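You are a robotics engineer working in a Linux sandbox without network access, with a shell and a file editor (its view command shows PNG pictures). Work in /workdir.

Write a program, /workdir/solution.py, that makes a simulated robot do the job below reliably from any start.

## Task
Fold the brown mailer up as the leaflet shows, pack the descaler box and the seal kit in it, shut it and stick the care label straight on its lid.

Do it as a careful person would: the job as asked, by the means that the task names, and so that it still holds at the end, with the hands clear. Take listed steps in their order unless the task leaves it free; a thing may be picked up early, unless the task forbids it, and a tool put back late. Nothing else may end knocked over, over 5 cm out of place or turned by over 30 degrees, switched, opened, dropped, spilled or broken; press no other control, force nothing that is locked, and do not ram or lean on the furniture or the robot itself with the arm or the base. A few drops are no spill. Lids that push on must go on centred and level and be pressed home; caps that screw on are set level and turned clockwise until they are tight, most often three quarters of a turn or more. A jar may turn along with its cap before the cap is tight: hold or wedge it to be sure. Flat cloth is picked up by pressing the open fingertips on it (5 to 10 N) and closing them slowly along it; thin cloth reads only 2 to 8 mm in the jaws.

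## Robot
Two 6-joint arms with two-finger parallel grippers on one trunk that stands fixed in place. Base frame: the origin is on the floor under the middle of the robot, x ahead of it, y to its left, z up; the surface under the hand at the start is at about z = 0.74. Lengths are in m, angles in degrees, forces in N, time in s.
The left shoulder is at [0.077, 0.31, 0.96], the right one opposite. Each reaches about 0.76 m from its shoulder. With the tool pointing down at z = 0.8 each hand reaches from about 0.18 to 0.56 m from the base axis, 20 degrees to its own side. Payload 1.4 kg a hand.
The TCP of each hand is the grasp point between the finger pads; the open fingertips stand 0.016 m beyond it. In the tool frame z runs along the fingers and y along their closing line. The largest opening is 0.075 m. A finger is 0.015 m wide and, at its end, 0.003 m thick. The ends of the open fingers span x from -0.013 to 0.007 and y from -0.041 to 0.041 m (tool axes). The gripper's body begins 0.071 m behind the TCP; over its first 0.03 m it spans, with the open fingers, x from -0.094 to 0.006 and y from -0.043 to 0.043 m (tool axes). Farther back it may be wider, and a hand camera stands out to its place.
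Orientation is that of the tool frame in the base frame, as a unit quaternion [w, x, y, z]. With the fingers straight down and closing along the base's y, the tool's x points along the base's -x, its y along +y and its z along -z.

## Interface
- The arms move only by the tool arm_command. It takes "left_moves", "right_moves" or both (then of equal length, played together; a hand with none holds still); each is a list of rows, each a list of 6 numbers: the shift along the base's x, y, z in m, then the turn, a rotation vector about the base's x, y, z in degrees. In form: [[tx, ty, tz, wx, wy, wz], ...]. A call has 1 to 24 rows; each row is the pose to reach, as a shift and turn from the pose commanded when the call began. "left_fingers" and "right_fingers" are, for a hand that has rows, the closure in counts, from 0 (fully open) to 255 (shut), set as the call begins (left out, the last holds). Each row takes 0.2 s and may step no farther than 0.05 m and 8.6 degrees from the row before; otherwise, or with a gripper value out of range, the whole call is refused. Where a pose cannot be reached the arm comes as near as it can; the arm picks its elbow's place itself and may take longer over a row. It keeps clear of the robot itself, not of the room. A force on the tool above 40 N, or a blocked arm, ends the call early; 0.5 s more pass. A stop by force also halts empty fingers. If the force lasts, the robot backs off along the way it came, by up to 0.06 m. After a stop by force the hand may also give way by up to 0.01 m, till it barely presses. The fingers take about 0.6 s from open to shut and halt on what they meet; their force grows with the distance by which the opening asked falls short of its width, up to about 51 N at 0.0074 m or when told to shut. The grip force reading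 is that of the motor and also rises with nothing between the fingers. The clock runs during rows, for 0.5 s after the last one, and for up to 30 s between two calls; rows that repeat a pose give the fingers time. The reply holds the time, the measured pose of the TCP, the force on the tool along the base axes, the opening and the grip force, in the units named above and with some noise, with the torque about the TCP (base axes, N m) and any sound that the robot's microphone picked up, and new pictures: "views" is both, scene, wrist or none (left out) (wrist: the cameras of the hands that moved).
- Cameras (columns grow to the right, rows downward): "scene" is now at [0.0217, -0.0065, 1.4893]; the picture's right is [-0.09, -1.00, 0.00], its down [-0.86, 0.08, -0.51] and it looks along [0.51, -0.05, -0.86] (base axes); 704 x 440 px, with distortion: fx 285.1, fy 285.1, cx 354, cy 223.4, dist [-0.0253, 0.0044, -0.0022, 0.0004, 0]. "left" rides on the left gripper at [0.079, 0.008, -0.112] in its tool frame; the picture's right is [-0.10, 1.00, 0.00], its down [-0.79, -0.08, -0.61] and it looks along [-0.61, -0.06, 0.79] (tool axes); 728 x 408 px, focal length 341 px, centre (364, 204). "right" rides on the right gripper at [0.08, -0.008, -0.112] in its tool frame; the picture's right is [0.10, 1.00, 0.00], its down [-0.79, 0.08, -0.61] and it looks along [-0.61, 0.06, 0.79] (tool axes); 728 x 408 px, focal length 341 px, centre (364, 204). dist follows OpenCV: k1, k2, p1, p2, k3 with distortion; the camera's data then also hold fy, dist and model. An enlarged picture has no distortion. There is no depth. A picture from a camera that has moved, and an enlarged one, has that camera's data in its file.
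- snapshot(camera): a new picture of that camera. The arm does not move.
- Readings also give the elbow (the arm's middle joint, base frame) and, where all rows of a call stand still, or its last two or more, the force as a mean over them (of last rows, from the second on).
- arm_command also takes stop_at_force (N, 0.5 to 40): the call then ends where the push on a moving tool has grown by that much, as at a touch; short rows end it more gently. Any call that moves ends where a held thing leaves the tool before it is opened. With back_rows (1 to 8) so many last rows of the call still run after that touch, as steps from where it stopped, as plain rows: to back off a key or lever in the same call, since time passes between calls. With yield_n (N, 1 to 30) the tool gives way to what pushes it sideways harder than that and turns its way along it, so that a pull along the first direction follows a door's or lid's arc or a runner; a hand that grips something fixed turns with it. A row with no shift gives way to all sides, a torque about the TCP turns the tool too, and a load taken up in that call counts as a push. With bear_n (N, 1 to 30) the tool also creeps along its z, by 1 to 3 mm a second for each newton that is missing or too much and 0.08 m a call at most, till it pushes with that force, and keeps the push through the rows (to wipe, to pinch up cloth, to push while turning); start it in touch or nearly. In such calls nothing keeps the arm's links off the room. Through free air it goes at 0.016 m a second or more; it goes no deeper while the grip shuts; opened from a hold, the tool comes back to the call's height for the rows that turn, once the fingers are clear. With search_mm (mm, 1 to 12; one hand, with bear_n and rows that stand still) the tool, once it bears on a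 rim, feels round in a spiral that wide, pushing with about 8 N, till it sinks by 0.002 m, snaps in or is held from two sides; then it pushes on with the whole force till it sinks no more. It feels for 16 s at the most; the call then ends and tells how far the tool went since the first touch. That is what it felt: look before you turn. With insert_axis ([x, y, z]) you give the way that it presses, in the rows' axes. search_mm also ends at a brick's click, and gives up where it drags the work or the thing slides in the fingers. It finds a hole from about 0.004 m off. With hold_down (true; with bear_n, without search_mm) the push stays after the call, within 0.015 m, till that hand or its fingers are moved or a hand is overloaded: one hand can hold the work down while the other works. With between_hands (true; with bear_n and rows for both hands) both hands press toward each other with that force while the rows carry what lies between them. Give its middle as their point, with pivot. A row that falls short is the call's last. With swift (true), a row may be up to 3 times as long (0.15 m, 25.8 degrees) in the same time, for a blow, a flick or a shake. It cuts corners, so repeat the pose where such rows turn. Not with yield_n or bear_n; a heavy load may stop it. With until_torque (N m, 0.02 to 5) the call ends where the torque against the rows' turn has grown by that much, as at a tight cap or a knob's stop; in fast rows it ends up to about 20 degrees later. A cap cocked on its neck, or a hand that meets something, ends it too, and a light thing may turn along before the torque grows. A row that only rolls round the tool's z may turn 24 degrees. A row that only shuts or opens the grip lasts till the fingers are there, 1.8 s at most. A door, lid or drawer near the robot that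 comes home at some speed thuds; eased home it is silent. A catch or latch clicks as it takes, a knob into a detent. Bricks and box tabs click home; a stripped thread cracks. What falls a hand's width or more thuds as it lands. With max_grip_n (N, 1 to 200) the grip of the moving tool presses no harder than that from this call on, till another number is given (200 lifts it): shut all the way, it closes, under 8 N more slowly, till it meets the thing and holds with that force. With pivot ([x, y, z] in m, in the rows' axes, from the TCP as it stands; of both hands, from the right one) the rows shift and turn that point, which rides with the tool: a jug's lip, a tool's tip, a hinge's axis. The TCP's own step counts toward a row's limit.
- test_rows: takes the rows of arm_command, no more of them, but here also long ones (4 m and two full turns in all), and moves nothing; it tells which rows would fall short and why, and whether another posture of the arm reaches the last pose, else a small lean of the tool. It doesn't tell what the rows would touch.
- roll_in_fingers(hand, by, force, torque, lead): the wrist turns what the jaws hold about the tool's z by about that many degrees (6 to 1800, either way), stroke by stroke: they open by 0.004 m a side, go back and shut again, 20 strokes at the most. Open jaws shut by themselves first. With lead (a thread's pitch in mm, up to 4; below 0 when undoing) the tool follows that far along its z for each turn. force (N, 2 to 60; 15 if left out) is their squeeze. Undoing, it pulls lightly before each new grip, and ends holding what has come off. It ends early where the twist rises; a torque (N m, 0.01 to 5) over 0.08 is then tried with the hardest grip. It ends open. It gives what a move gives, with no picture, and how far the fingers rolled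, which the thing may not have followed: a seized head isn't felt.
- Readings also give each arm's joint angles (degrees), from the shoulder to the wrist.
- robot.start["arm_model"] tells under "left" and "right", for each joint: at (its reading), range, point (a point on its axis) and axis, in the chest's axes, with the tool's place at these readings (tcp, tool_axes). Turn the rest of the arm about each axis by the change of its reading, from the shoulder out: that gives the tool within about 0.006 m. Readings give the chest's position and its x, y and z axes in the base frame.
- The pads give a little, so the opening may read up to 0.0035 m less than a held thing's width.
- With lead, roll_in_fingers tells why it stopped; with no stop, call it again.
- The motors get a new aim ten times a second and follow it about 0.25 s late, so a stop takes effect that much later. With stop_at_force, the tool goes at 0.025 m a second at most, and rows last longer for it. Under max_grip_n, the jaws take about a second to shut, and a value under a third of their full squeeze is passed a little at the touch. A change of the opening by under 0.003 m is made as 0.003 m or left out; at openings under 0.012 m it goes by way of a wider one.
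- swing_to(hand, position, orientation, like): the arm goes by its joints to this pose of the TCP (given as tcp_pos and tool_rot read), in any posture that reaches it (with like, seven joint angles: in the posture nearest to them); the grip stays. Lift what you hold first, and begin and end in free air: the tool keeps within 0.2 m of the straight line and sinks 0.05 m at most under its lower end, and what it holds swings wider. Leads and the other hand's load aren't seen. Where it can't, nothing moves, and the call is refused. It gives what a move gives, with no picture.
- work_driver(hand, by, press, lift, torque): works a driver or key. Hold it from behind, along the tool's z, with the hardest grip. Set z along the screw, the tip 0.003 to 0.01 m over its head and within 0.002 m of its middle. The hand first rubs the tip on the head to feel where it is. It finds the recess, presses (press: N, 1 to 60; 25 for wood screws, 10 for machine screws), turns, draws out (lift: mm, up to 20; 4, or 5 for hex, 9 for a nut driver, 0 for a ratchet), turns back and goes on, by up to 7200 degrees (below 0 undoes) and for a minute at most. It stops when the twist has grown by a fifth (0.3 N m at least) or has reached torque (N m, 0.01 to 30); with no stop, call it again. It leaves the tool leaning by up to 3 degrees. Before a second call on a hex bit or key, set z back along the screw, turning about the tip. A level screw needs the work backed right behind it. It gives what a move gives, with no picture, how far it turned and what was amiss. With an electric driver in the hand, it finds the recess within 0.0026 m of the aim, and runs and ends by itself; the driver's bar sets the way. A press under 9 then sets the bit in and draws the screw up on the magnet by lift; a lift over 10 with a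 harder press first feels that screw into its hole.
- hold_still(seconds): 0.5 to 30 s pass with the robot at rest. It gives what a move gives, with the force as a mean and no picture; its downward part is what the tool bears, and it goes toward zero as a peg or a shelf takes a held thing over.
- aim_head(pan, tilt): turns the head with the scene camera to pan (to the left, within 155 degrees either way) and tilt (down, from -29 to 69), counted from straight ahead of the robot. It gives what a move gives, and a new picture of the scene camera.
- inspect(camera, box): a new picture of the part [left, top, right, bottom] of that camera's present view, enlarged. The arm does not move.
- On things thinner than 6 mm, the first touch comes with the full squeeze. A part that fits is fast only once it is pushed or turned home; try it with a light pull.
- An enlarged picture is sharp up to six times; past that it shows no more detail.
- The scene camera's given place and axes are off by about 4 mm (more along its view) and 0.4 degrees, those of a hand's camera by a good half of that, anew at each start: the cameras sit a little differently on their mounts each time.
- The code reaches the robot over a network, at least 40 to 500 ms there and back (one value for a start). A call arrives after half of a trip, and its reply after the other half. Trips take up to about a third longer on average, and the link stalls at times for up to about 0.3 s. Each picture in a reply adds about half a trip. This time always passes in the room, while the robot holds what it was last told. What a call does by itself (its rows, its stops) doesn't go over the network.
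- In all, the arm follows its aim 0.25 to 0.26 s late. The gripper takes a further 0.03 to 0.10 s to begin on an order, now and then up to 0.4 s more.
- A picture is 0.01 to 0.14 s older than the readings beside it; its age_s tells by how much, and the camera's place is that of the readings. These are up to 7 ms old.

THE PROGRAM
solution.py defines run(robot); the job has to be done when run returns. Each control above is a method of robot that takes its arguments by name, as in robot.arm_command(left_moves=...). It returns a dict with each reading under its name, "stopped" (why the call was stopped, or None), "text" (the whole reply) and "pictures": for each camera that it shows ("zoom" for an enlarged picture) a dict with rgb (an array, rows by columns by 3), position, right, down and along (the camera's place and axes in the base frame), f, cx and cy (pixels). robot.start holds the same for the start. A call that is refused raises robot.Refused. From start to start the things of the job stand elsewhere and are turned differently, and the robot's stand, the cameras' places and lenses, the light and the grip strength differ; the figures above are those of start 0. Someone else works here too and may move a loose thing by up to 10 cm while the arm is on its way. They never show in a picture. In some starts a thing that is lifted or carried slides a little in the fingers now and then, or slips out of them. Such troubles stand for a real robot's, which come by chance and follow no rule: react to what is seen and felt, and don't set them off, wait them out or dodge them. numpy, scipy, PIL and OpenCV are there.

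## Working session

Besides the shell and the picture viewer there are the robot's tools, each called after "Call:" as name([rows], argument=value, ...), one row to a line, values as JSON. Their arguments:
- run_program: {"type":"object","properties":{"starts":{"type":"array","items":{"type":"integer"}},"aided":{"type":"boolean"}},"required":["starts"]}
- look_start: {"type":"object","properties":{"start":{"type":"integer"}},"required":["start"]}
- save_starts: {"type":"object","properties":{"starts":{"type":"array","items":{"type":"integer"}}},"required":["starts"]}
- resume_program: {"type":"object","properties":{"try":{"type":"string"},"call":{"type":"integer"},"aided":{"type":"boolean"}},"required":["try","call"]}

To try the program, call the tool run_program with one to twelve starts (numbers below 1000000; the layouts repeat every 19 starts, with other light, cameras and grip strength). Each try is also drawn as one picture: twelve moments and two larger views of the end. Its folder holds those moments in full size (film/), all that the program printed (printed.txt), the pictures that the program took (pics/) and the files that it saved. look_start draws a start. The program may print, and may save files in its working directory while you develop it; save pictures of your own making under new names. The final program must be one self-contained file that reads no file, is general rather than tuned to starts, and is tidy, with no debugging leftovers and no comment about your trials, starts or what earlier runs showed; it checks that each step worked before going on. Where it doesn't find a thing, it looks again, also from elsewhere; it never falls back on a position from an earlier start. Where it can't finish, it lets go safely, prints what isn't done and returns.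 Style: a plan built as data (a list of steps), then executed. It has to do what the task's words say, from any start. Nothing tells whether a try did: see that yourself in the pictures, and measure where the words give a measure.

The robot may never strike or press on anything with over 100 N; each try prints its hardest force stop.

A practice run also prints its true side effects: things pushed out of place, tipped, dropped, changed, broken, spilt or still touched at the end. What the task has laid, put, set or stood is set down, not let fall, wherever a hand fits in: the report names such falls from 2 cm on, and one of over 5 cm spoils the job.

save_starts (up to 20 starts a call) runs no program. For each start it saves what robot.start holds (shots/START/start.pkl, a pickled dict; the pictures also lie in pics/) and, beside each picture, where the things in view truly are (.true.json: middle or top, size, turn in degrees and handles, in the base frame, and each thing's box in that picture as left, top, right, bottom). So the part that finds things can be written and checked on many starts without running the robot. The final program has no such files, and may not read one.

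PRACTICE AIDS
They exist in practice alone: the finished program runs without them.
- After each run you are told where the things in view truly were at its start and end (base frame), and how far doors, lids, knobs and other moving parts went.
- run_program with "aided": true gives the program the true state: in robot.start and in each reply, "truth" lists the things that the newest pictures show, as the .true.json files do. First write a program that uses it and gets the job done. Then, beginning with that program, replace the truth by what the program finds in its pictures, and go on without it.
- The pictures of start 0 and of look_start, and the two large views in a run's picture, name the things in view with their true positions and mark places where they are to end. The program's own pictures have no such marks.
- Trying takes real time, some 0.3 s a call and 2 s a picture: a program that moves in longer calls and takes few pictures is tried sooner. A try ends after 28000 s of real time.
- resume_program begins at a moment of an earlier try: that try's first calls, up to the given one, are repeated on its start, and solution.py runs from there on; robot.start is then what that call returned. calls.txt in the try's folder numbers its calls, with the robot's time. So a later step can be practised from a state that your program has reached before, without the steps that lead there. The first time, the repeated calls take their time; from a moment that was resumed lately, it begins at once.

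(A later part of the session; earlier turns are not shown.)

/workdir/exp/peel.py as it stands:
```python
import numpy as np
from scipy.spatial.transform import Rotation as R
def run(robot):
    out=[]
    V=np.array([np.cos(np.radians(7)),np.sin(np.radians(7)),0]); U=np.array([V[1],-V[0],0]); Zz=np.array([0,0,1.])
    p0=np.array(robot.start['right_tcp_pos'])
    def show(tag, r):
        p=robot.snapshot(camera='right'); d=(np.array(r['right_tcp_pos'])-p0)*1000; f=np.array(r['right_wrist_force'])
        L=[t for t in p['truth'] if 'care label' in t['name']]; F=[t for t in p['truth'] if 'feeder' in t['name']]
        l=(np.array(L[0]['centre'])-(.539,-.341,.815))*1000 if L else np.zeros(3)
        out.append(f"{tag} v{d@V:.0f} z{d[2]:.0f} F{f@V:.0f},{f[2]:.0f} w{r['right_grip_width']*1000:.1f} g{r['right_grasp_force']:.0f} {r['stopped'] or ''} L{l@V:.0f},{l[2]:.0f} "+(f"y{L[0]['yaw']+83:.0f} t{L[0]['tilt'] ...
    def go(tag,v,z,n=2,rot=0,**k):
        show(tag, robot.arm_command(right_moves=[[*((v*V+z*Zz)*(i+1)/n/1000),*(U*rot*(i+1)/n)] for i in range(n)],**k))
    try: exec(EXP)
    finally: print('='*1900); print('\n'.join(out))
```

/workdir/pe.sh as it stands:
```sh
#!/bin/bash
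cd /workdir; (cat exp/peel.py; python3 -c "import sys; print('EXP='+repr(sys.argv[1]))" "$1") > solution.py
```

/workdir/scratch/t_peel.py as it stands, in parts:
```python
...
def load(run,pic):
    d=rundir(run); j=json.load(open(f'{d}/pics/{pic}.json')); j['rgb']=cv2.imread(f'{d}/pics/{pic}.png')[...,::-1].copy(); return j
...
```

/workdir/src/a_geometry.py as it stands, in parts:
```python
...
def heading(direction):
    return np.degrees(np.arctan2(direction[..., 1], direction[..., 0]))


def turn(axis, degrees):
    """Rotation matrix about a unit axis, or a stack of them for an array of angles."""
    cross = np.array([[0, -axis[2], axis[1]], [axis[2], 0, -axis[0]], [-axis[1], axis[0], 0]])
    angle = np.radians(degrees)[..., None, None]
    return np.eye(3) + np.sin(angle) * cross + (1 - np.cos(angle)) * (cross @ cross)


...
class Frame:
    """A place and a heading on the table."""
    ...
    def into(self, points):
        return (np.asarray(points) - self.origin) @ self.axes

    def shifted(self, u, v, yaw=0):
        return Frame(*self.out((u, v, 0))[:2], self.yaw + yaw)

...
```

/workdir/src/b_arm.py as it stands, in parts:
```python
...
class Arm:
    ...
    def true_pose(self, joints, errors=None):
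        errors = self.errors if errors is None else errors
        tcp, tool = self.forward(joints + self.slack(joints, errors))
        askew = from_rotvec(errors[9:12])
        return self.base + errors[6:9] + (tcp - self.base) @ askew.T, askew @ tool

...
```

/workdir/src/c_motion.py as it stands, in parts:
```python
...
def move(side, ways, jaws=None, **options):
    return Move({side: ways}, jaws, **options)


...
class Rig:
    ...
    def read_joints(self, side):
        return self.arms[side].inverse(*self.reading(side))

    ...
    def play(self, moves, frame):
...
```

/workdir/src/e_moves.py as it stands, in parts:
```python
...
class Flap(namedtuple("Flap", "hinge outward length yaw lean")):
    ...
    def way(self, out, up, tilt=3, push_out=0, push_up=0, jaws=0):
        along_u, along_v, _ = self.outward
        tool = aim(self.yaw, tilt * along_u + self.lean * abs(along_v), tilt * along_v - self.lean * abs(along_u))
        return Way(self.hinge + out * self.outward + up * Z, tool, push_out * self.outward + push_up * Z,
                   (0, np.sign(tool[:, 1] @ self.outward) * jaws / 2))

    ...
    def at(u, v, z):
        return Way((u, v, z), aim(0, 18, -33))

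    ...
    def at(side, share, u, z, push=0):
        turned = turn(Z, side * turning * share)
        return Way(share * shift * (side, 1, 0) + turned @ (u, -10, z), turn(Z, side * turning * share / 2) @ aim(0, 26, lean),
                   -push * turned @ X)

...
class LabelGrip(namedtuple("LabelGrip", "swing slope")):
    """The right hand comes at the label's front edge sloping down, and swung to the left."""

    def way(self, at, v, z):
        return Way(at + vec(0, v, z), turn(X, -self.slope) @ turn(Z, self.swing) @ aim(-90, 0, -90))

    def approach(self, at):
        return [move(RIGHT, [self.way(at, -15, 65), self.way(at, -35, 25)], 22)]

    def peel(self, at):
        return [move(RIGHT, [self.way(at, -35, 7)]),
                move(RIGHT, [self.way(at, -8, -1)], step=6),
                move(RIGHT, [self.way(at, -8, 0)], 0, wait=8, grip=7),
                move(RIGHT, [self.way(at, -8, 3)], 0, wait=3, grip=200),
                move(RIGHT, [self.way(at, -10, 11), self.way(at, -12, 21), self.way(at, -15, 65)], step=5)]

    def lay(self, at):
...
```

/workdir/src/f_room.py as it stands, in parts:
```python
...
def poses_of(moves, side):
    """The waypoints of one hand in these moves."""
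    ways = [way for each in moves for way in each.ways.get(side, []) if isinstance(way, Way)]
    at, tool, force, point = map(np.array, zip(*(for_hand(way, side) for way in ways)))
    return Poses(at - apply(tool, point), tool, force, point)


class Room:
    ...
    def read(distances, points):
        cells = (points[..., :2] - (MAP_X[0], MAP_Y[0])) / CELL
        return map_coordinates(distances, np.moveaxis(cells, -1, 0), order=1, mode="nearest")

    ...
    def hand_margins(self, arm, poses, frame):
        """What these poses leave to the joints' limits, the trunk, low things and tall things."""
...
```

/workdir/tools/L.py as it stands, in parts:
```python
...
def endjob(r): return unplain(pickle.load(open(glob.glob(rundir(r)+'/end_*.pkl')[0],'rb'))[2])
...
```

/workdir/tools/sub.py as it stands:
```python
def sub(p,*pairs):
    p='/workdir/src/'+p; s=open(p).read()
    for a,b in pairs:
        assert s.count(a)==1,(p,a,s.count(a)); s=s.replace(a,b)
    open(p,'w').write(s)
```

Call:
resume_program(try="099_start1010", call=421, aided=true)

```text
start 1010: the program ran to its end; ended at 1062 s after 6 calls; force stops 1, the hardest at 40 N; side effects: none; picture: runs/107_start1010/film.png
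truly, at the start (base frame, m): brown mailer middle [0.454, -0.038, 0.741], turned -109.0 degrees; descaler box middle [0.484, 0.392, 0.757], turned -164.0 degrees; brown mailer inside top [0.458, -0.039, 0.742], turned -109.0 degrees; seal kit middle [0.51, 0.312, 0.757], turned -159.0 degrees; care label middle [0.539, -0.341, 0.815], turned -83.0 degrees; brown mailer left front ear middle [0.417, 0.079, 0.741], turned to -0.0 degrees (shut 90.0, open 0.0); brown mailer left inner wall middle [0.51, 0.125, 0.741], turned to -0.0 degrees (shut 90.0, open 0.0); brown mailer left wall top middle [0.5, 0.096, 0.741], turned to -0.0 degrees (shut 90.0, open 0.0); brown mailer left outer wall middle [0.49, 0.066, 0.741], turned to -0.0 degrees (shut 90.0, open 0.0); brown mailer front wall middle [0.383, -0.013, 0.741], turned to 0.0 degrees (shut 90.0, open 0.0); care set board middle [0.497, 0.352, 0.744], turned -162.0 degrees; brown mailer left back ear middle [0.555, 0.031, 0.741], turned to 0.0 degrees (shut 90.0, open 0.0); brown mailer right front ear middle [0.353, -0.106, 0.741], turned to -0.0 degrees (shut 90.0, open 0.0); brown mailer back wall middle [0.525, -0.062, 0.741], turned to -0.0 degrees (shut 90.0, open 0.0); brown mailer right inner wall middle [0.398, -0.2, 0.741], turned to -0.0 degrees (shut 90.0, open 0.0); brown mailer left lid wing middle [0.626, 0.002, 0.741], turned to 0.0 degrees (shut 90.0, open 0.0)
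truly, at the end (base frame, m): care label middle [0.539, -0.333, 0.762], turned -83.0 degrees; label feeder middle [0.598, -0.334, 0.777], turned -83.0 degrees; brown mailer right wall top middle [0.458, -0.085, 0.799], turned to 90.9 degrees (shut 90.0, open 0.0); brown mailer right inner wall middle [0.457, -0.082, 0.771], turned to 88.4 degrees (shut 90.0, open 0.0); care set board middle [0.497, 0.352, 0.744], turned -162.0 degrees; brown mailer lid middle [0.439, -0.009, 0.797], turned to 91.5 degrees (shut 90.0, open 0.0); brown mailer front wall middle [0.394, -0.02, 0.77], turned to 89.3 degrees (shut 90.0, open 0.0); trim ring middle [0.631, 0.47, 0.758], turned -90.0 degrees; trim ring middle [0.631, 0.54, 0.758], turned -90.0 degrees; brown mailer left wall top middle [0.419, 0.068, 0.799], turned to 90.0 degrees (shut 90.0, open 0.0); brown mailer left outer wall middle [0.419, 0.07, 0.77], turned to 89.6 degrees (shut 90.0, open 0.0); panel dial rack middle [0.671, 0.505, 0.749], turned -90.0 degrees; panel dial middle [0.679, 0.47, 0.756], turned -90.0 degrees
truly, parts that move: brown mailer left front ear turns from 90 (shut) to 0 (open) degrees: -0 at the start, -0 to -0 on the way, -0 at the end; brown mailer left inner wall turns from 90 (shut) to 0 (open) degrees: -0 at the start, -0 to -0 on the way, -0 at the end; brown mailer left wall top turns from 90 (shut) to 0 (open) degrees: -0 at the start, -0 to 90 on the way, 90 at the end; brown mailer left outer wall turns from 90 (shut) to 0 (open) degrees: -0 at the start, -0 to 89.6 on the way, 89.6 at the end; brown mailer front wall turns from 90 (shut) to 0 (open) degrees: 0 at the start, 0 to 89.3 on the way, 89.3 at the end; brown mailer left back ear turns from 90 (shut) to 0 (open) degrees: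 0 at the start, 0 to 0 on the way, 0 at the end; brown mailer right front ear turns from 90 (shut) to 0 (open) degrees: -0 at the start, -0 to -0 on the way, -0 at the end; brown mailer back wall turns from 90 (shut) to 0 (open) degrees: -0 at the start, -0 to -0 on the way, -0 at the end
============================================================================================================================================================================================================================================================================================================================================================================================================================================================================================================================================================================================================================================================================================================================================================================================================================================================================================================================================================================================================================================================================================================================================================================================================================================================================================================================================================================================================================================================================================================================================================================================================================================================================================================================================================================================================================================================================================================================================================================
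pos v0 z7 F0,-1 w22.0 g0  L0,0 y0 t0 fd0
close v-2 z5 F0,0 w0.0 g42 stopped in row 2 (right hand): the force on the tool passed its limit at 40 N (the readings are from after the stop); the commanded pose is now the measured one L-6,-50 y-1 t89 fd0
up v-4 z47 F-0,-1 w0.0 g42  L1,-53 y0 t70 fd0
```

```bash
cd /workdir; ./pe.sh "
go('pos',8,1,3)
go('close',0,0,2,right_fingers=255,max_grip_n=200)
go('up',0,10,2)
go('up',0,45,8)
"
```

```text
(no output)
```

Call:
resume_program(try="099_start1010", call=421, aided=true)

```text
start 1010: the program ran to its end; ended at 1063 s after 8 calls; force stops 1, the hardest at 40 N; side effects: cs label is still touched; picture: runs/108_start1010/film.png
truly, at the start (base frame, m): brown mailer middle [0.454, -0.038, 0.741], turned -109.0 degrees; descaler box middle [0.484, 0.392, 0.757], turned -164.0 degrees; brown mailer inside top [0.458, -0.039, 0.742], turned -109.0 degrees; seal kit middle [0.51, 0.312, 0.757], turned -159.0 degrees; care label middle [0.539, -0.341, 0.815], turned -83.0 degrees; brown mailer left front ear middle [0.417, 0.079, 0.741], turned to -0.0 degrees (shut 90.0, open 0.0); brown mailer left inner wall middle [0.51, 0.125, 0.741], turned to -0.0 degrees (shut 90.0, open 0.0); brown mailer left wall top middle [0.5, 0.096, 0.741], turned to -0.0 degrees (shut 90.0, open 0.0); brown mailer left outer wall middle [0.49, 0.066, 0.741], turned to -0.0 degrees (shut 90.0, open 0.0); brown mailer front wall middle [0.383, -0.013, 0.741], turned to 0.0 degrees (shut 90.0, open 0.0); care set board middle [0.497, 0.352, 0.744], turned -162.0 degrees; brown mailer left back ear middle [0.555, 0.031, 0.741], turned to 0.0 degrees (shut 90.0, open 0.0); brown mailer right front ear middle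 [0.353, -0.106, 0.741], turned to -0.0 degrees (shut 90.0, open 0.0); brown mailer back wall middle [0.525, -0.062, 0.741], turned to -0.0 degrees (shut 90.0, open 0.0); brown mailer right inner wall middle [0.398, -0.2, 0.741], turned to -0.0 degrees (shut 90.0, open 0.0); brown mailer left lid wing middle [0.626, 0.002, 0.741], turned to 0.0 degrees (shut 90.0, open 0.0)
truly, at the end (base frame, m): care label middle [0.539, -0.34, 0.87], turned -79.0 degrees; label feeder middle [0.598, -0.334, 0.777], turned -83.0 degrees; brown mailer right wall top middle [0.458, -0.085, 0.799], turned to 90.9 degrees (shut 90.0, open 0.0); brown mailer right inner wall middle [0.457, -0.082, 0.771], turned to 88.4 degrees (shut 90.0, open 0.0); care set board middle [0.497, 0.352, 0.744], turned -162.0 degrees; brown mailer lid middle [0.439, -0.009, 0.797], turned to 91.5 degrees (shut 90.0, open 0.0); brown mailer front wall middle [0.394, -0.02, 0.77], turned to 89.3 degrees (shut 90.0, open 0.0); trim ring middle [0.631, 0.47, 0.758], turned -90.0 degrees; trim ring middle [0.631, 0.54, 0.758], turned -90.0 degrees; brown mailer left wall top middle [0.419, 0.068, 0.799], turned to 90.0 degrees (shut 90.0, open 0.0); brown mailer left outer wall middle [0.419, 0.07, 0.77], turned to 89.6 degrees (shut 90.0, open 0.0); panel dial rack middle [0.671, 0.505, 0.749], turned -90.0 degrees; panel dial middle [0.679, 0.47, 0.756], turned -90.0 degrees
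truly, parts that move: brown mailer left front ear turns from 90 (shut) to 0 (open) degrees: -0 at the start, -0 to -0 on the way, -0 at the end; brown mailer left inner wall turns from 90 (shut) to 0 (open) degrees: -0 at the start, -0 to -0 on the way, -0 at the end; brown mailer left wall top turns from 90 (shut) to 0 (open) degrees: -0 at the start, -0 to 90 on the way, 90 at the end; brown mailer left outer wall turns from 90 (shut) to 0 (open) degrees: -0 at the start, -0 to 89.6 on the way, 89.6 at the end; brown mailer front wall turns from 90 (shut) to 0 (open) degrees: 0 at the start, 0 to 89.3 on the way, 89.3 at the end; brown mailer left back ear turns from 90 (shut) to 0 (open) degrees: 0 at the start, 0 to 0 on the way, 0 at the end; brown mailer right front ear turns from 90 (shut) to 0 (open) degrees: -0 at the start, -0 to -0 on the way, -0 at the end; brown mailer back wall turns from 90 (shut) to 0 (open) degrees: -0 at the start, -0 to -0 on the way, -0 at the end
=======================================================================================================================================================================================================================================================================================================================================================================================================================================================================================================================================================================================================================================================================================================================================================================================================================================================================================================================================================================================================================================================================================================================================================================================================================================================================================================================================================================================================================================================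=====================================================================================================================================================================================================================================================================================================================================================================================================================================================================================================================
pos v9 z1 F-2,0 w22.0 g0  L0,1 y0 t0 fd0
close v15 z15 F1,2 w0.4 g55 stopped in row 2 (right hand): the force on the tool passed its limit at 40 N (the readings are from after the stop); the commanded pose is now the measured one L7,13 y4 t32 fd0
up v11 z15 F0,-1 w0.4 g55  L3,13 y4 t34 fd0
up v10 z58 F-0,-2 w0.4 g55  L0,55 y4 t35 fd0
```

```bash
cd /workdir; ./pe.sh "
go('pos',5,4,3)
for i in range(8): go('raise',-.5,3,2)
go('close',0,0,2,right_fingers=255,max_grip_n=200)
go('up',0,45,8)
"
```

```text
(no output)
```

Call:
resume_program(try="099_start1010", call=421, aided=true)

```text
start 1010: the program ran to its end; ended at 1073 s after 22 calls; force stops 0; side effects: none; picture: runs/109_start1010/film.png
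truly, at the start (base frame, m): brown mailer middle [0.454, -0.038, 0.741], turned -109.0 degrees; descaler box middle [0.484, 0.392, 0.757], turned -164.0 degrees; brown mailer inside top [0.458, -0.039, 0.742], turned -109.0 degrees; seal kit middle [0.51, 0.312, 0.757], turned -159.0 degrees; care label middle [0.539, -0.341, 0.815], turned -83.0 degrees; brown mailer left front ear middle [0.417, 0.079, 0.741], turned to -0.0 degrees (shut 90.0, open 0.0); brown mailer left inner wall middle [0.51, 0.125, 0.741], turned to -0.0 degrees (shut 90.0, open 0.0); brown mailer left wall top middle [0.5, 0.096, 0.741], turned to -0.0 degrees (shut 90.0, open 0.0); brown mailer left outer wall middle [0.49, 0.066, 0.741], turned to -0.0 degrees (shut 90.0, open 0.0); brown mailer front wall middle [0.383, -0.013, 0.741], turned to 0.0 degrees (shut 90.0, open 0.0); care set board middle [0.497, 0.352, 0.744], turned -162.0 degrees; brown mailer left back ear middle [0.555, 0.031, 0.741], turned to 0.0 degrees (shut 90.0, open 0.0); brown mailer right front ear middle [0.353, -0.106, 0.741], turned to -0.0 degrees (shut 90.0, open 0.0); brown mailer back wall middle [0.525, -0.062, 0.741], turned to -0.0 degrees (shut 90.0, open 0.0); brown mailer right inner wall middle [0.398, -0.2, 0.741], turned to -0.0 degrees (shut 90.0, open 0.0); brown mailer left lid wing middle [0.626, 0.002, 0.741], turned to 0.0 degrees (shut 90.0, open 0.0)
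truly, at the end (base frame, m): care label middle [0.539, -0.341, 0.815], turned -83.0 degrees; label feeder middle [0.598, -0.334, 0.777], turned -83.0 degrees; brown mailer right wall top middle [0.458, -0.085, 0.799], turned to 90.9 degrees (shut 90.0, open 0.0); brown mailer right inner wall middle [0.457, -0.082, 0.771], turned to 88.4 degrees (shut 90.0, open 0.0); care set board middle [0.497, 0.352, 0.744], turned -162.0 degrees; brown mailer lid middle [0.439, -0.009, 0.797], turned to 91.5 degrees (shut 90.0, open 0.0); brown mailer front wall middle [0.394, -0.02, 0.77], turned to 89.3 degrees (shut 90.0, open 0.0); trim ring middle [0.631, 0.47, 0.758], turned -90.0 degrees; trim ring middle [0.631, 0.54, 0.758], turned -90.0 degrees; brown mailer left wall top middle [0.419, 0.068, 0.799], turned to 90.0 degrees (shut 90.0, open 0.0); brown mailer left outer wall middle [0.419, 0.07, 0.77], turned to 89.6 degrees (shut 90.0, open 0.0); panel dial rack middle [0.671, 0.505, 0.749], turned -90.0 degrees; panel dial middle [0.679, 0.47, 0.756], turned -90.0 degrees
truly, parts that move: brown mailer left front ear turns from 90 (shut) to 0 (open) degrees: -0 at the start, -0 to -0 on the way, -0 at the end; brown mailer left inner wall turns from 90 (shut) to 0 (open) degrees: -0 at the start, -0 to -0 on the way, -0 at the end; brown mailer left wall top turns from 90 (shut) to 0 (open) degrees: -0 at the start, -0 to 90 on the way, 90 at the end; brown mailer left outer wall turns from 90 (shut) to 0 (open) degrees: -0 at the start, -0 to 89.6 on the way, 89.6 at the end; brown mailer front wall turns from 90 (shut) to 0 (open) degrees: 0 at the start, 0 to 89.3 on the way, 89.3 at the end; brown mailer left back ear turns from 90 (shut) to 0 (open) degrees: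 0 at the start, 0 to 0 on the way, 0 at the end; brown mailer right front ear turns from 90 (shut) to 0 (open) degrees: -0 at the start, -0 to -0 on the way, -0 at the end; brown mailer back wall turns from 90 (shut) to 0 (open) degrees: -0 at the start, -0 to -0 on the way, -0 at the end
============================================================================================================================================================================================================================================================================================================================================================================================================================================================================================================================================================================================================================================================================================================================================================================================================================================================================================================================================================================================================================================================================================================================================================================================================================================================================================================================================================================================================================================================================================================================================================================================================================================================================================================================================================================================================================================================================================================================================================================
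pos v6 z2 F-2,0 w22.0 g0  L0,0 y0 t0 fd0
raise v4 z1 F1,-2 w22.0 g0  L0,0 y0 t0 fd0
raise v4 z5 F-0,-1 w22.0 g0  L0,1 y0 t0 fd0
raise v4 z11 F4,-4 w22.0 g0  L0,4 y0 t0 fd0
raise v4 z13 F0,-2 w22.0 g0  L0,4 y0 t0 fd0
raise v4 z16 F1,-2 w22.0 g0  L0,5 y0 t0 fd0
raise v3 z18 F0,-1 w22.0 g0  L0,6 y0 t0 fd0
raise v3 z21 F1,-1 w22.0 g0  L0,7 y0 t0 fd0
raise v3 z25 F0,-0 w22.0 g0  L0,7 y0 t0 fd0
close v3 z25 F1,-0 w0.0 g42  L0,0 y0 t0 fd0
up v0 z67 F-1,-3 w0.0 g42  L0,0 y0 t0 fd0
```

```bash
cd /workdir; cat > scratch/t_sl.py <<'E'
exec(open('/workdir/tools/L.py').read())
job=endjob('97.209'); arm=job.rig.arms[1]; arm.errors=USUAL_ERRORS
import json
for k in range(19):
    try: t={x['name']:x for x in json.load(open(glob.glob(f'/workdir/shots/{k}/**/*scene*.true.json',recursive=True)[0]))}
    except Exception as e: print(k,e); continue
    if 'care label' not in t: print(k,'none'); continue
    L=t['care label']; F=Frame(*np.array(L['centre'][:2])*1000,L['yaw']); row=[]
    for swing in (-28,-15,0,15,28,45,60,90):
        ok=[s for s in range(0,50,2) if min(job.room.hand_margins(arm,poses_of(LabelGrip(swing,s).approach(75*Z)+LabelGrip(swing,s).peel(75*Z),1),F)[:2])>9]
        row.append(ok[0] if ok else '-')
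    print(k,F.pose,*row)
E
python3 scratch/t_sl.py
```

```text
0 string indices must be integers, not 'str'
1 string indices must be integers, not 'str'
2 string indices must be integers, not 'str'
3 string indices must be integers, not 'str'
4 string indices must be integers, not 'str'
5 string indices must be integers, not 'str'
6 string indices must be integers, not 'str'
7 string indices must be integers, not 'str'
8 string indices must be integers, not 'str'
9 string indices must be integers, not 'str'
10 string indices must be integers, not 'str'
11 string indices must be integers, not 'str'
12 string indices must be integers, not 'str'
13 string indices must be integers, not 'str'
14 string indices must be integers, not 'str'
15 string indices must be integers, not 'str'
16 string indices must be integers, not 'str'
17 string indices must be integers, not 'str'
18 string indices must be integers, not 'str'
```

```bash
cd /workdir; f=$(ls shots/0/*/*scene*.true.json shots/0/*scene*.true.json 2>/dev/null | head -1); head -c 300 $f; sed -i "s/for x in json.load(open(\(.*\)\[0\]))}/for x in (lambda j:[v for v in j.values() if isinstance(v,list)][0])(json.load(open(\1[0])))}/" scratch/t_sl.py; python3 scratch/t_sl.py
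```

```text
{"time_s": 0.0, "things": [{"name": "brown mailer", "centre": [0.326, -0.061, 0.741], "size": [0.161, 0.092, 0.002], "yaw": -56.0, "tilt": 0, "foot_top_z": [0.74, 0.742], "box": [329, 238, 394, 295]}, {"name": "descaler box", "centre": [0.409, 0.203, 0.757], "size": [0.078, 0.048, 0.018], "yaw": -750 [ 295. -404.  -91.] - - 48 - - 46 - -
1 [ 431. -333.  -98.] 24 34 32 26 20 10 12 -
2 [ 321. -427.  -99.] - - 38 44 38 40 44 -
3 [ 539. -341.  -83.] 20 20 16 10 4 0 - -
4 [ 494. -383. -126.] 6 12 20 24 26 24 18 -
5 [ 474. -271. -115.] - - 20 26 30 30 26 -
6 [ 523. -354. -107.] 14 18 20 20 18 12 4 -
7 [ 389. -364.  -62.] 34 20 22 16 10 - - -
8 [ 465. -409.  -83.] 26 22 16 8 4 10 - -
9 [ 521. -323.  -98.] 18 20 22 20 16 8 2 -
10 [ 416. -363.  -79.] 38 26 20 10 4 10 - -
11 [ 308. -315.  -71.] - - 36 36 28 28 - -
12 [ 466. -467.  -83.] 24 18 10 4 6 - - -
13 [ 475. -423.  -80.] 24 20 12 6 2 20 - -
14 [ 389. -513.  -55.] 8 6 20 40 - - - -
15 [ 463. -465.  -91.] 26 22 14 8 4 8 - -
16 [ 503. -453.  -81.] 20 16 10 4 2 - - -
17 [ 471. -325.  -95.] 22 26 26 22 16 8 10 -
18 [ 313. -463.  -55.] - 48 34 28 - - - -
```

```bash
cd /workdir; cp -r src scratch/src_bak_099; python3 - <<'E'
exec(open('tools/sub.py').read())
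sub('e_moves.py',('''    def way(self, at, v, z):
        return Way(at + vec(0, v, z), turn(X, -self.slope) @ turn(Z, self.swing) @ aim(-90, 0, -90))

    def approach(self, at):
        return [move(RIGHT, [self.way(at, -15, 65), self.way(at, -35, 25)], 22)]

    def peel(self, at):
        return [move(RIGHT, [self.way(at, -35, 7)]),
                move(RIGHT, [self.way(at, -8, -1)], step=6),
                move(RIGHT, [self.way(at, -8, 0)], 0, wait=8, grip=7),
                move(RIGHT, [self.way(at, -8, 3)], 0, wait=3, grip=200),
                move(RIGHT, [self.way(at, -10, 11), self.way(at, -12, 21), self.way(at, -15, 65)], step=5)]
''','''    def way(self, at, v, z, jaws=0):
        """Places the tip of the lower finger."""
        return Way(at + vec(0, v, z), turn(X, -self.slope) @ turn(Z, self.swing) @ aim(-90, 0, -90), touch=(0, -jaws / 2))

    def approach(self, at):
        return [move(RIGHT, [self.way(at, -15, 65), self.way(at, -35, 25)], 26)]

    def peel(self, at):
        """The lower finger first bends the label up to its own slope, for shutting on a level label would wedge it."""
        along, across = turn(X, -self.slope)[1:, 1:].T
        below, bent = (-23, -4) + 12 * along, -9 * along - 3 * across
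        return [move(RIGHT, [self.way(at, *below - (24, -5), 26)]),
                move(RIGHT, [self.way(at, *below, 26), self.way(at, below[0], below[1] + 9, 26), self.way(at, *bent, 26)], step=4),
                *(move(RIGHT, [self.way(at, *bent, jaws)], jaws, wait=1, grip=200) for jaws in (17, 8)),
                move(RIGHT, [self.way(at, *bent, 8)] * 2 + [self.way(at, -8, 16), self.way(at, -15, 65)], 0, step=5)]
'''))
E
cat > exp/peel2.py <<'E'
def run(robot):
    job=Job(robot); rig=job.rig; out=[]
    tcp,tool=rig.arms[1].true_pose(rig.read_joints(1)); tip=tcp+tool@FINGERTIP
    yaw=heading(tool@Z)-90; F=Frame(*tip[:2],yaw).shifted(-1.2,12.5); at=vec(0,0,tip[2])
    try:
        g=LabelGrip(SW,SL)
        rig.play([move(RIGHT,[LabelGrip(0,36).way(at,-40,3)],step=8)],F)
        rig.play(g.approach(at),F)
        for m in g.peel(at+vec(0,DV,DZ)):
            try: rig.play([m],F)
            except Trouble as e: out.append(str(e))
            r=rig.reply; tcp,tool=rig.arms[1].true_pose(rig.read_joints(1)); d=F.into(tcp+tool@FINGERTIP)-at
            p=robot.snapshot(camera='right'); L=[t for t in p['truth'] if 'care label' in t['name']]; Fd=[t for t in p['truth'] if 'feeder' in t['name']]
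            l=Frame(539,-341,-83).into(np.array(L[0]['centre'])*1000-(0,0,815)) if L else np.zeros(3)
            out.append(f"v{d[1]:.0f} z{d[2]:.0f} w{r['right_grip_width']*1000:.1f} L{l[1]:.0f},{l[2]:.0f} "+(f"y{L[0]['yaw']+83:.0f} t{L[0]['tilt']}" if L else '')+(f" fd{(Fd[0]['centre'][0]-.598)*1000:.0f}" if Fd else ''))
    finally: print('='*1900); print(' | '.join(out))
E
cat > pe2.sh <<'E'
#!/bin/bash
cd /workdir; (cat src/[a-y]_*.py exp/peel2.py; echo "SW,SL,DV,DZ=$1,$2,$3,$4") > solution.py
E
chmod +x pe2.sh; ./pe2.sh 0 36 0 0; python3 -c "
exec(open('solution.py').read()); g=LabelGrip(0,36)
for m in g.peel(0*Z): print([w.at.round(1).tolist() for w in m.ways[1]], m.jaws)
print(g.way(0*Z,0,0).tool.round(2))"
```

```text
[[0.0, -37.3, -6.1]] None
[[0.0, -13.3, -11.1], [0.0, -13.3, -2.1], [0.0, -9.0, 2.9]] None
[[0.0, -9.0, 2.9]] 17
[[0.0, -9.0, 2.9]] 8
[[0.0, -9.0, 2.9], [0.0, -9.0, 2.9], [0.0, -8.0, 16.0], [0.0, -15.0, 65.0]] 0
[[-1.    0.    0.  ]
 [ 0.    0.59  0.81]
 [ 0.    0.81 -0.59]]
```

Call:
resume_program(try="099_start1010", call=421, aided=true)

```text
start 1010: the program ran to its end; ended at 1071 s after 12 calls; force stops 0; side effects: cs label is still touched; picture: runs/110_start1010/film.png
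truly, at the start (base frame, m): brown mailer middle [0.454, -0.038, 0.741], turned -109.0 degrees; descaler box middle [0.484, 0.392, 0.757], turned -164.0 degrees; brown mailer inside top [0.458, -0.039, 0.742], turned -109.0 degrees; seal kit middle [0.51, 0.312, 0.757], turned -159.0 degrees; care label middle [0.539, -0.341, 0.815], turned -83.0 degrees; brown mailer left front ear middle [0.417, 0.079, 0.741], turned to -0.0 degrees (shut 90.0, open 0.0); brown mailer left inner wall middle [0.51, 0.125, 0.741], turned to -0.0 degrees (shut 90.0, open 0.0); brown mailer left wall top middle [0.5, 0.096, 0.741], turned to -0.0 degrees (shut 90.0, open 0.0); brown mailer left outer wall middle [0.49, 0.066, 0.741], turned to -0.0 degrees (shut 90.0, open 0.0); brown mailer front wall middle [0.383, -0.013, 0.741], turned to 0.0 degrees (shut 90.0, open 0.0); care set board middle [0.497, 0.352, 0.744], turned -162.0 degrees; brown mailer left back ear middle [0.555, 0.031, 0.741], turned to 0.0 degrees (shut 90.0, open 0.0); brown mailer right front ear middle [0.353, -0.106, 0.741], turned to -0.0 degrees (shut 90.0, open 0.0); brown mailer back wall middle [0.525, -0.062, 0.741], turned to -0.0 degrees (shut 90.0, open 0.0); brown mailer right inner wall middle [0.398, -0.2, 0.741], turned to -0.0 degrees (shut 90.0, open 0.0); brown mailer left lid wing middle [0.626, 0.002, 0.741], turned to 0.0 degrees (shut 90.0, open 0.0)
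truly, at the end (base frame, m): care label middle [0.529, -0.341, 0.874], turned -83.0 degrees; label feeder middle [0.598, -0.334, 0.777], turned -83.0 degrees; brown mailer right wall top middle [0.458, -0.085, 0.799], turned to 90.9 degrees (shut 90.0, open 0.0); brown mailer right inner wall middle [0.457, -0.082, 0.771], turned to 88.4 degrees (shut 90.0, open 0.0); care set board middle [0.497, 0.352, 0.744], turned -162.0 degrees; brown mailer lid middle [0.439, -0.009, 0.797], turned to 91.5 degrees (shut 90.0, open 0.0); brown mailer front wall middle [0.394, -0.02, 0.77], turned to 89.3 degrees (shut 90.0, open 0.0); trim ring middle [0.631, 0.47, 0.758], turned -90.0 degrees; trim ring middle [0.631, 0.54, 0.758], turned -90.0 degrees; brown mailer left wall top middle [0.419, 0.068, 0.799], turned to 90.0 degrees (shut 90.0, open 0.0); brown mailer left outer wall middle [0.419, 0.07, 0.77], turned to 89.6 degrees (shut 90.0, open 0.0); panel dial rack middle [0.671, 0.505, 0.749], turned -90.0 degrees; panel dial middle [0.679, 0.47, 0.756], turned -90.0 degrees
truly, parts that move: brown mailer left front ear turns from 90 (shut) to 0 (open) degrees: -0 at the start, -0 to -0 on the way, -0 at the end; brown mailer left inner wall turns from 90 (shut) to 0 (open) degrees: -0 at the start, -0 to -0 on the way, -0 at the end; brown mailer left wall top turns from 90 (shut) to 0 (open) degrees: -0 at the start, -0 to 90 on the way, 90 at the end; brown mailer left outer wall turns from 90 (shut) to 0 (open) degrees: -0 at the start, -0 to 89.6 on the way, 89.6 at the end; brown mailer front wall turns from 90 (shut) to 0 (open) degrees: 0 at the start, 0 to 89.3 on the way, 89.3 at the end; brown mailer left back ear turns from 90 (shut) to 0 (open) degrees: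 0 at the start, 0 to 0 on the way, 0 at the end; brown mailer right front ear turns from 90 (shut) to 0 (open) degrees: -0 at the start, -0 to -0 on the way, -0 at the end; brown mailer back wall turns from 90 (shut) to 0 (open) degrees: -0 at the start, -0 to -0 on the way, -0 at the end
============================================================================================================================================================================================================================================================================================================================================================================================================================================================================================================================================================================================================================================================================================================================================================================================================================================================================================================================================================================================================================================================================================================================================================================================================================================================================================================================================================================================================================================================================================================================================================================================================================================================================================================================================================================================================================================================================================================================================================================
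v-30 z1 w26.0 L0,0 y0 t0 fd0 | v-0 z11 w26.0 L0,5 y0 t0 fd0 | v-2 z10 w17.0 L0,6 y0 t9 fd0 | v-6 z3 w8.0 L0,4 y0 t3 fd0 | v-15 z64 w0.2 L-10,59 y0 t35 fd0
```

```bash
cd /workdir; ./pe2.sh 0 46 3.5 3.5
```

```text
(no output)
```

Call:
resume_program(try="099_start1010", call=421, aided=true)

```text
start 1010: the program ran to its end; ended at 1071 s after 12 calls; force stops 0; side effects: cs label is still touched; picture: runs/111_start1010/film.png
truly, at the start (base frame, m): brown mailer middle [0.454, -0.038, 0.741], turned -109.0 degrees; descaler box middle [0.484, 0.392, 0.757], turned -164.0 degrees; brown mailer inside top [0.458, -0.039, 0.742], turned -109.0 degrees; seal kit middle [0.51, 0.312, 0.757], turned -159.0 degrees; care label middle [0.539, -0.341, 0.815], turned -83.0 degrees; brown mailer left front ear middle [0.417, 0.079, 0.741], turned to -0.0 degrees (shut 90.0, open 0.0); brown mailer left inner wall middle [0.51, 0.125, 0.741], turned to -0.0 degrees (shut 90.0, open 0.0); brown mailer left wall top middle [0.5, 0.096, 0.741], turned to -0.0 degrees (shut 90.0, open 0.0); brown mailer left outer wall middle [0.49, 0.066, 0.741], turned to -0.0 degrees (shut 90.0, open 0.0); brown mailer front wall middle [0.383, -0.013, 0.741], turned to 0.0 degrees (shut 90.0, open 0.0); care set board middle [0.497, 0.352, 0.744], turned -162.0 degrees; brown mailer left back ear middle [0.555, 0.031, 0.741], turned to 0.0 degrees (shut 90.0, open 0.0); brown mailer right front ear middle [0.353, -0.106, 0.741], turned to -0.0 degrees (shut 90.0, open 0.0); brown mailer back wall middle [0.525, -0.062, 0.741], turned to -0.0 degrees (shut 90.0, open 0.0); brown mailer right inner wall middle [0.398, -0.2, 0.741], turned to -0.0 degrees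 (shut 90.0, open 0.0); brown mailer left lid wing middle [0.626, 0.002, 0.741], turned to 0.0 degrees (shut 90.0, open 0.0)
truly, at the end (base frame, m): care label middle [0.532, -0.34, 0.877], turned -81.0 degrees; label feeder middle [0.598, -0.334, 0.777], turned -83.0 degrees; brown mailer right wall top middle [0.458, -0.085, 0.799], turned to 90.9 degrees (shut 90.0, open 0.0); brown mailer right inner wall middle [0.457, -0.082, 0.771], turned to 88.4 degrees (shut 90.0, open 0.0); care set board middle [0.497, 0.352, 0.744], turned -162.0 degrees; brown mailer lid middle [0.439, -0.009, 0.797], turned to 91.5 degrees (shut 90.0, open 0.0); brown mailer front wall middle [0.394, -0.02, 0.77], turned to 89.3 degrees (shut 90.0, open 0.0); trim ring middle [0.631, 0.47, 0.758], turned -90.0 degrees; trim ring middle [0.631, 0.54, 0.758], turned -90.0 degrees; brown mailer left wall top middle [0.419, 0.068, 0.799], turned to 90.0 degrees (shut 90.0, open 0.0); brown mailer left outer wall middle [0.419, 0.07, 0.77], turned to 89.6 degrees (shut 90.0, open 0.0); panel dial rack middle [0.671, 0.505, 0.749], turned -90.0 degrees; panel dial middle [0.679, 0.47, 0.756], turned -90.0 degrees
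truly, parts that move: brown mailer left front ear turns from 90 (shut) to 0 (open) degrees: -0 at the start, -0 to -0 on the way, -0 at the end; brown mailer left inner wall turns from 90 (shut) to 0 (open) degrees: -0 at the start, -0 to -0 on the way, -0 at the end; brown mailer left wall top turns from 90 (shut) to 0 (open) degrees: -0 at the start, -0 to 90 on the way, 90 at the end; brown mailer left outer wall turns from 90 (shut) to 0 (open) degrees: -0 at the start, -0 to 89.6 on the way, 89.6 at the end; brown mailer front wall turns from 90 (shut) to 0 (open) degrees: 0 at the start, 0 to 89.3 on the way, 89.3 at the end; brown mailer left back ear turns from 90 (shut) to 0 (open) degrees: 0 at the start, 0 to 0 on the way, 0 at the end; brown mailer right front ear turns from 90 (shut) to 0 (open) degrees: -0 at the start, -0 to -0 on the way, -0 at the end; brown mailer back wall turns from 90 (shut) to 0 (open) degrees: -0 at the start, -0 to -0 on the way, -0 at the end
=======================================================================================================================================================================================================================================================================================================================================================================================================================================================================================================================================================================================================================================================================================================================================================================================================================================================================================================================================================================================================================================================================================================================================================================================================================================================================================================================================================================================================================================================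=====================================================================================================================================================================================================================================================================================================================================================================================================================================================================================================================
v-26 z2 w26.0 L0,0 y0 t0 fd0 | v6 z15 w26.0 L5,10 y7 t18 fd0 | v3 z13 w17.0 L5,10 y5 t19 fd0 | v-1 z10 w8.0 L5,10 y6 t20 fd0 | v-12 z67 w0.2 L-7,62 y2 t45 fd0
```

```bash
cd /workdir; ./pe2.sh 15 40 -4.5 3.5
```

```text
(no output)
```

Call:
resume_program(try="099_start1010", call=421, aided=true)

```text
start 1010: the program ran to its end; ended at 1071 s after 12 calls; force stops 0; side effects: cs label is still touched; picture: runs/112_start1010/film.png
truly, at the start (base frame, m): brown mailer middle [0.454, -0.038, 0.741], turned -109.0 degrees; descaler box middle [0.484, 0.392, 0.757], turned -164.0 degrees; brown mailer inside top [0.458, -0.039, 0.742], turned -109.0 degrees; seal kit middle [0.51, 0.312, 0.757], turned -159.0 degrees; care label middle [0.539, -0.341, 0.815], turned -83.0 degrees; brown mailer left front ear middle [0.417, 0.079, 0.741], turned to -0.0 degrees (shut 90.0, open 0.0); brown mailer left inner wall middle [0.51, 0.125, 0.741], turned to -0.0 degrees (shut 90.0, open 0.0); brown mailer left wall top middle [0.5, 0.096, 0.741], turned to -0.0 degrees (shut 90.0, open 0.0); brown mailer left outer wall middle [0.49, 0.066, 0.741], turned to -0.0 degrees (shut 90.0, open 0.0); brown mailer front wall middle [0.383, -0.013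, 0.741], turned to 0.0 degrees (shut 90.0, open 0.0); care set board middle [0.497, 0.352, 0.744], turned -162.0 degrees; brown mailer left back ear middle [0.555, 0.031, 0.741], turned to 0.0 degrees (shut 90.0, open 0.0); brown mailer right front ear middle [0.353, -0.106, 0.741], turned to -0.0 degrees (shut 90.0, open 0.0); brown mailer back wall middle [0.525, -0.062, 0.741], turned to -0.0 degrees (shut 90.0, open 0.0); brown mailer right inner wall middle [0.398, -0.2, 0.741], turned to -0.0 degrees (shut 90.0, open 0.0); brown mailer left lid wing middle [0.626, 0.002, 0.741], turned to 0.0 degrees (shut 90.0, open 0.0)
truly, at the end (base frame, m): care label middle [0.531, -0.341, 0.881], turned -83.0 degrees; label feeder middle [0.598, -0.334, 0.777], turned -83.0 degrees; brown mailer right wall top middle [0.458, -0.085, 0.799], turned to 90.9 degrees (shut 90.0, open 0.0); brown mailer right inner wall middle [0.457, -0.082, 0.771], turned to 88.4 degrees (shut 90.0, open 0.0); care set board middle [0.497, 0.352, 0.744], turned -162.0 degrees; brown mailer lid middle [0.439, -0.009, 0.797], turned to 91.5 degrees (shut 90.0, open 0.0); brown mailer front wall middle [0.394, -0.02, 0.77], turned to 89.3 degrees (shut 90.0, open 0.0); trim ring middle [0.631, 0.47, 0.758], turned -90.0 degrees; trim ring middle [0.631, 0.54, 0.758], turned -90.0 degrees; brown mailer left wall top middle [0.419, 0.068, 0.799], turned to 90.0 degrees (shut 90.0, open 0.0); brown mailer left outer wall middle [0.419, 0.07, 0.77], turned to 89.6 degrees (shut 90.0, open 0.0); panel dial rack middle [0.671, 0.505, 0.749], turned -90.0 degrees; panel dial middle [0.679, 0.47, 0.756], turned -90.0 degrees
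truly, parts that move: brown mailer left front ear turns from 90 (shut) to 0 (open) degrees: -0 at the start, -0 to -0 on the way, -0 at the end; brown mailer left inner wall turns from 90 (shut) to 0 (open) degrees: -0 at the start, -0 to -0 on the way, -0 at the end; brown mailer left wall top turns from 90 (shut) to 0 (open) degrees: -0 at the start, -0 to 90 on the way, 90 at the end; brown mailer left outer wall turns from 90 (shut) to 0 (open) degrees: -0 at the start, -0 to 89.6 on the way, 89.6 at the end; brown mailer front wall turns from 90 (shut) to 0 (open) degrees: 0 at the start, 0 to 89.3 on the way, 89.3 at the end; brown mailer left back ear turns from 90 (shut) to 0 (open) degrees: 0 at the start, 0 to 0 on the way, 0 at the end; brown mailer right front ear turns from 90 (shut) to 0 (open) degrees: -0 at the start, -0 to -0 on the way, -0 at the end; brown mailer back wall turns from 90 (shut) to 0 (open) degrees: -0 at the start, -0 to -0 on the way, -0 at the end
=======================================================================================================================================================================================================================================================================================================================================================================================================================================================================================================================================================================================================================================================================================================================================================================================================================================================================================================================================================================================================================================================================================================================================================================================================================================================================================================================================================================================================================================================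=====================================================================================================================================================================================================================================================================================================================================================================================================================================================================================================================
v-34 z5 w26.0 L0,0 y0 t0 fd0 | v-5 z15 w26.0 L0,6 y0 t0 fd0 | v-6 z14 w17.0 L3,7 y0 t11 fd0 | v-10 z9 w8.0 L1,6 y0 t6 fd0 | v-20 z68 w0.2 L-8,66 y0 t7 fd0
```

```bash
cd /workdir; ./pe2.sh 15 40 3.5 -3.5
```

```text
(no output)
```

Call:
resume_program(try="099_start1010", call=421, aided=true)

```text
start 1010: the program ran to its end; ended at 1076 s after 12 calls; force stops 0; side effects: cs label is still touched; picture: runs/113_start1010/film.png
truly, at the start (base frame, m): brown mailer middle [0.454, -0.038, 0.741], turned -109.0 degrees; descaler box middle [0.484, 0.392, 0.757], turned -164.0 degrees; brown mailer inside top [0.458, -0.039, 0.742], turned -109.0 degrees; seal kit middle [0.51, 0.312, 0.757], turned -159.0 degrees; care label middle [0.539, -0.341, 0.815], turned -83.0 degrees; brown mailer left front ear middle [0.417, 0.079, 0.741], turned to -0.0 degrees (shut 90.0, open 0.0); brown mailer left inner wall middle [0.51, 0.125, 0.741], turned to -0.0 degrees (shut 90.0, open 0.0); brown mailer left wall top middle [0.5, 0.096, 0.741], turned to -0.0 degrees (shut 90.0, open 0.0); brown mailer left outer wall middle [0.49, 0.066, 0.741], turned to -0.0 degrees (shut 90.0, open 0.0); brown mailer front wall middle [0.383, -0.013,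 0.741], turned to 0.0 degrees (shut 90.0, open 0.0); care set board middle [0.497, 0.352, 0.744], turned -162.0 degrees; brown mailer left back ear middle [0.555, 0.031, 0.741], turned to 0.0 degrees (shut 90.0, open 0.0); brown mailer right front ear middle [0.353, -0.106, 0.741], turned to -0.0 degrees (shut 90.0, open 0.0); brown mailer back wall middle [0.525, -0.062, 0.741], turned to -0.0 degrees (shut 90.0, open 0.0); brown mailer right inner wall middle [0.398, -0.2, 0.741], turned to -0.0 degrees (shut 90.0, open 0.0); brown mailer left lid wing middle [0.626, 0.002, 0.741], turned to 0.0 degrees (shut 90.0, open 0.0)
truly, at the end (base frame, m): care label middle [0.533, -0.339, 0.873], turned -82.0 degrees; label feeder middle [0.598, -0.334, 0.777], turned -83.0 degrees; brown mailer right wall top middle [0.458, -0.085, 0.799], turned to 90.9 degrees (shut 90.0, open 0.0); brown mailer right inner wall middle [0.457, -0.082, 0.771], turned to 88.4 degrees (shut 90.0, open 0.0); care set board middle [0.497, 0.352, 0.744], turned -162.0 degrees; brown mailer lid middle [0.439, -0.009, 0.797], turned to 91.5 degrees (shut 90.0, open 0.0); brown mailer front wall middle [0.394, -0.02, 0.77], turned to 89.3 degrees (shut 90.0, open 0.0); trim ring middle [0.631, 0.47, 0.758], turned -90.0 degrees; trim ring middle [0.631, 0.54, 0.758], turned -90.0 degrees; brown mailer left wall top middle [0.419, 0.068, 0.799], turned to 90.0 degrees (shut 90.0, open 0.0); brown mailer left outer wall middle [0.419, 0.07, 0.77], turned to 89.6 degrees (shut 90.0, open 0.0); panel dial rack middle [0.671, 0.505, 0.749], turned -90.0 degrees; panel dial middle [0.679, 0.47, 0.756], turned -90.0 degrees
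truly, parts that move: brown mailer left front ear turns from 90 (shut) to 0 (open) degrees: -0 at the start, -0 to -0 on the way, -0 at the end; brown mailer left inner wall turns from 90 (shut) to 0 (open) degrees: -0 at the start, -0 to -0 on the way, -0 at the end; brown mailer left wall top turns from 90 (shut) to 0 (open) degrees: -0 at the start, -0 to 90 on the way, 90 at the end; brown mailer left outer wall turns from 90 (shut) to 0 (open) degrees: -0 at the start, -0 to 89.6 on the way, 89.6 at the end; brown mailer front wall turns from 90 (shut) to 0 (open) degrees: 0 at the start, 0 to 89.3 on the way, 89.3 at the end; brown mailer left back ear turns from 90 (shut) to 0 (open) degrees: 0 at the start, 0 to 0 on the way, 0 at the end; brown mailer right front ear turns from 90 (shut) to 0 (open) degrees: -0 at the start, -0 to -0 on the way, -0 at the end; brown mailer back wall turns from 90 (shut) to 0 (open) degrees: -0 at the start, -0 to -0 on the way, -0 at the end
=======================================================================================================================================================================================================================================================================================================================================================================================================================================================================================================================================================================================================================================================================================================================================================================================================================================================================================================================================================================================================================================================================================================================================================================================================================================================================================================================================================================================================================================================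=====================================================================================================================================================================================================================================================================================================================================================================================================================================================================================================================
v-26 z-1 w26.0 L0,0 y0 t0 fd0 | v-0 z3 w26.0 L0,2 y0 t0 fd0 | v1 z5 w17.2 L5,5 y1 t10 fd0 | v-2 z3 w8.2 L6,5 y1 t11 fd0 | v-11 z62 w0.4 L-6,58 y1 t38 fd0
```

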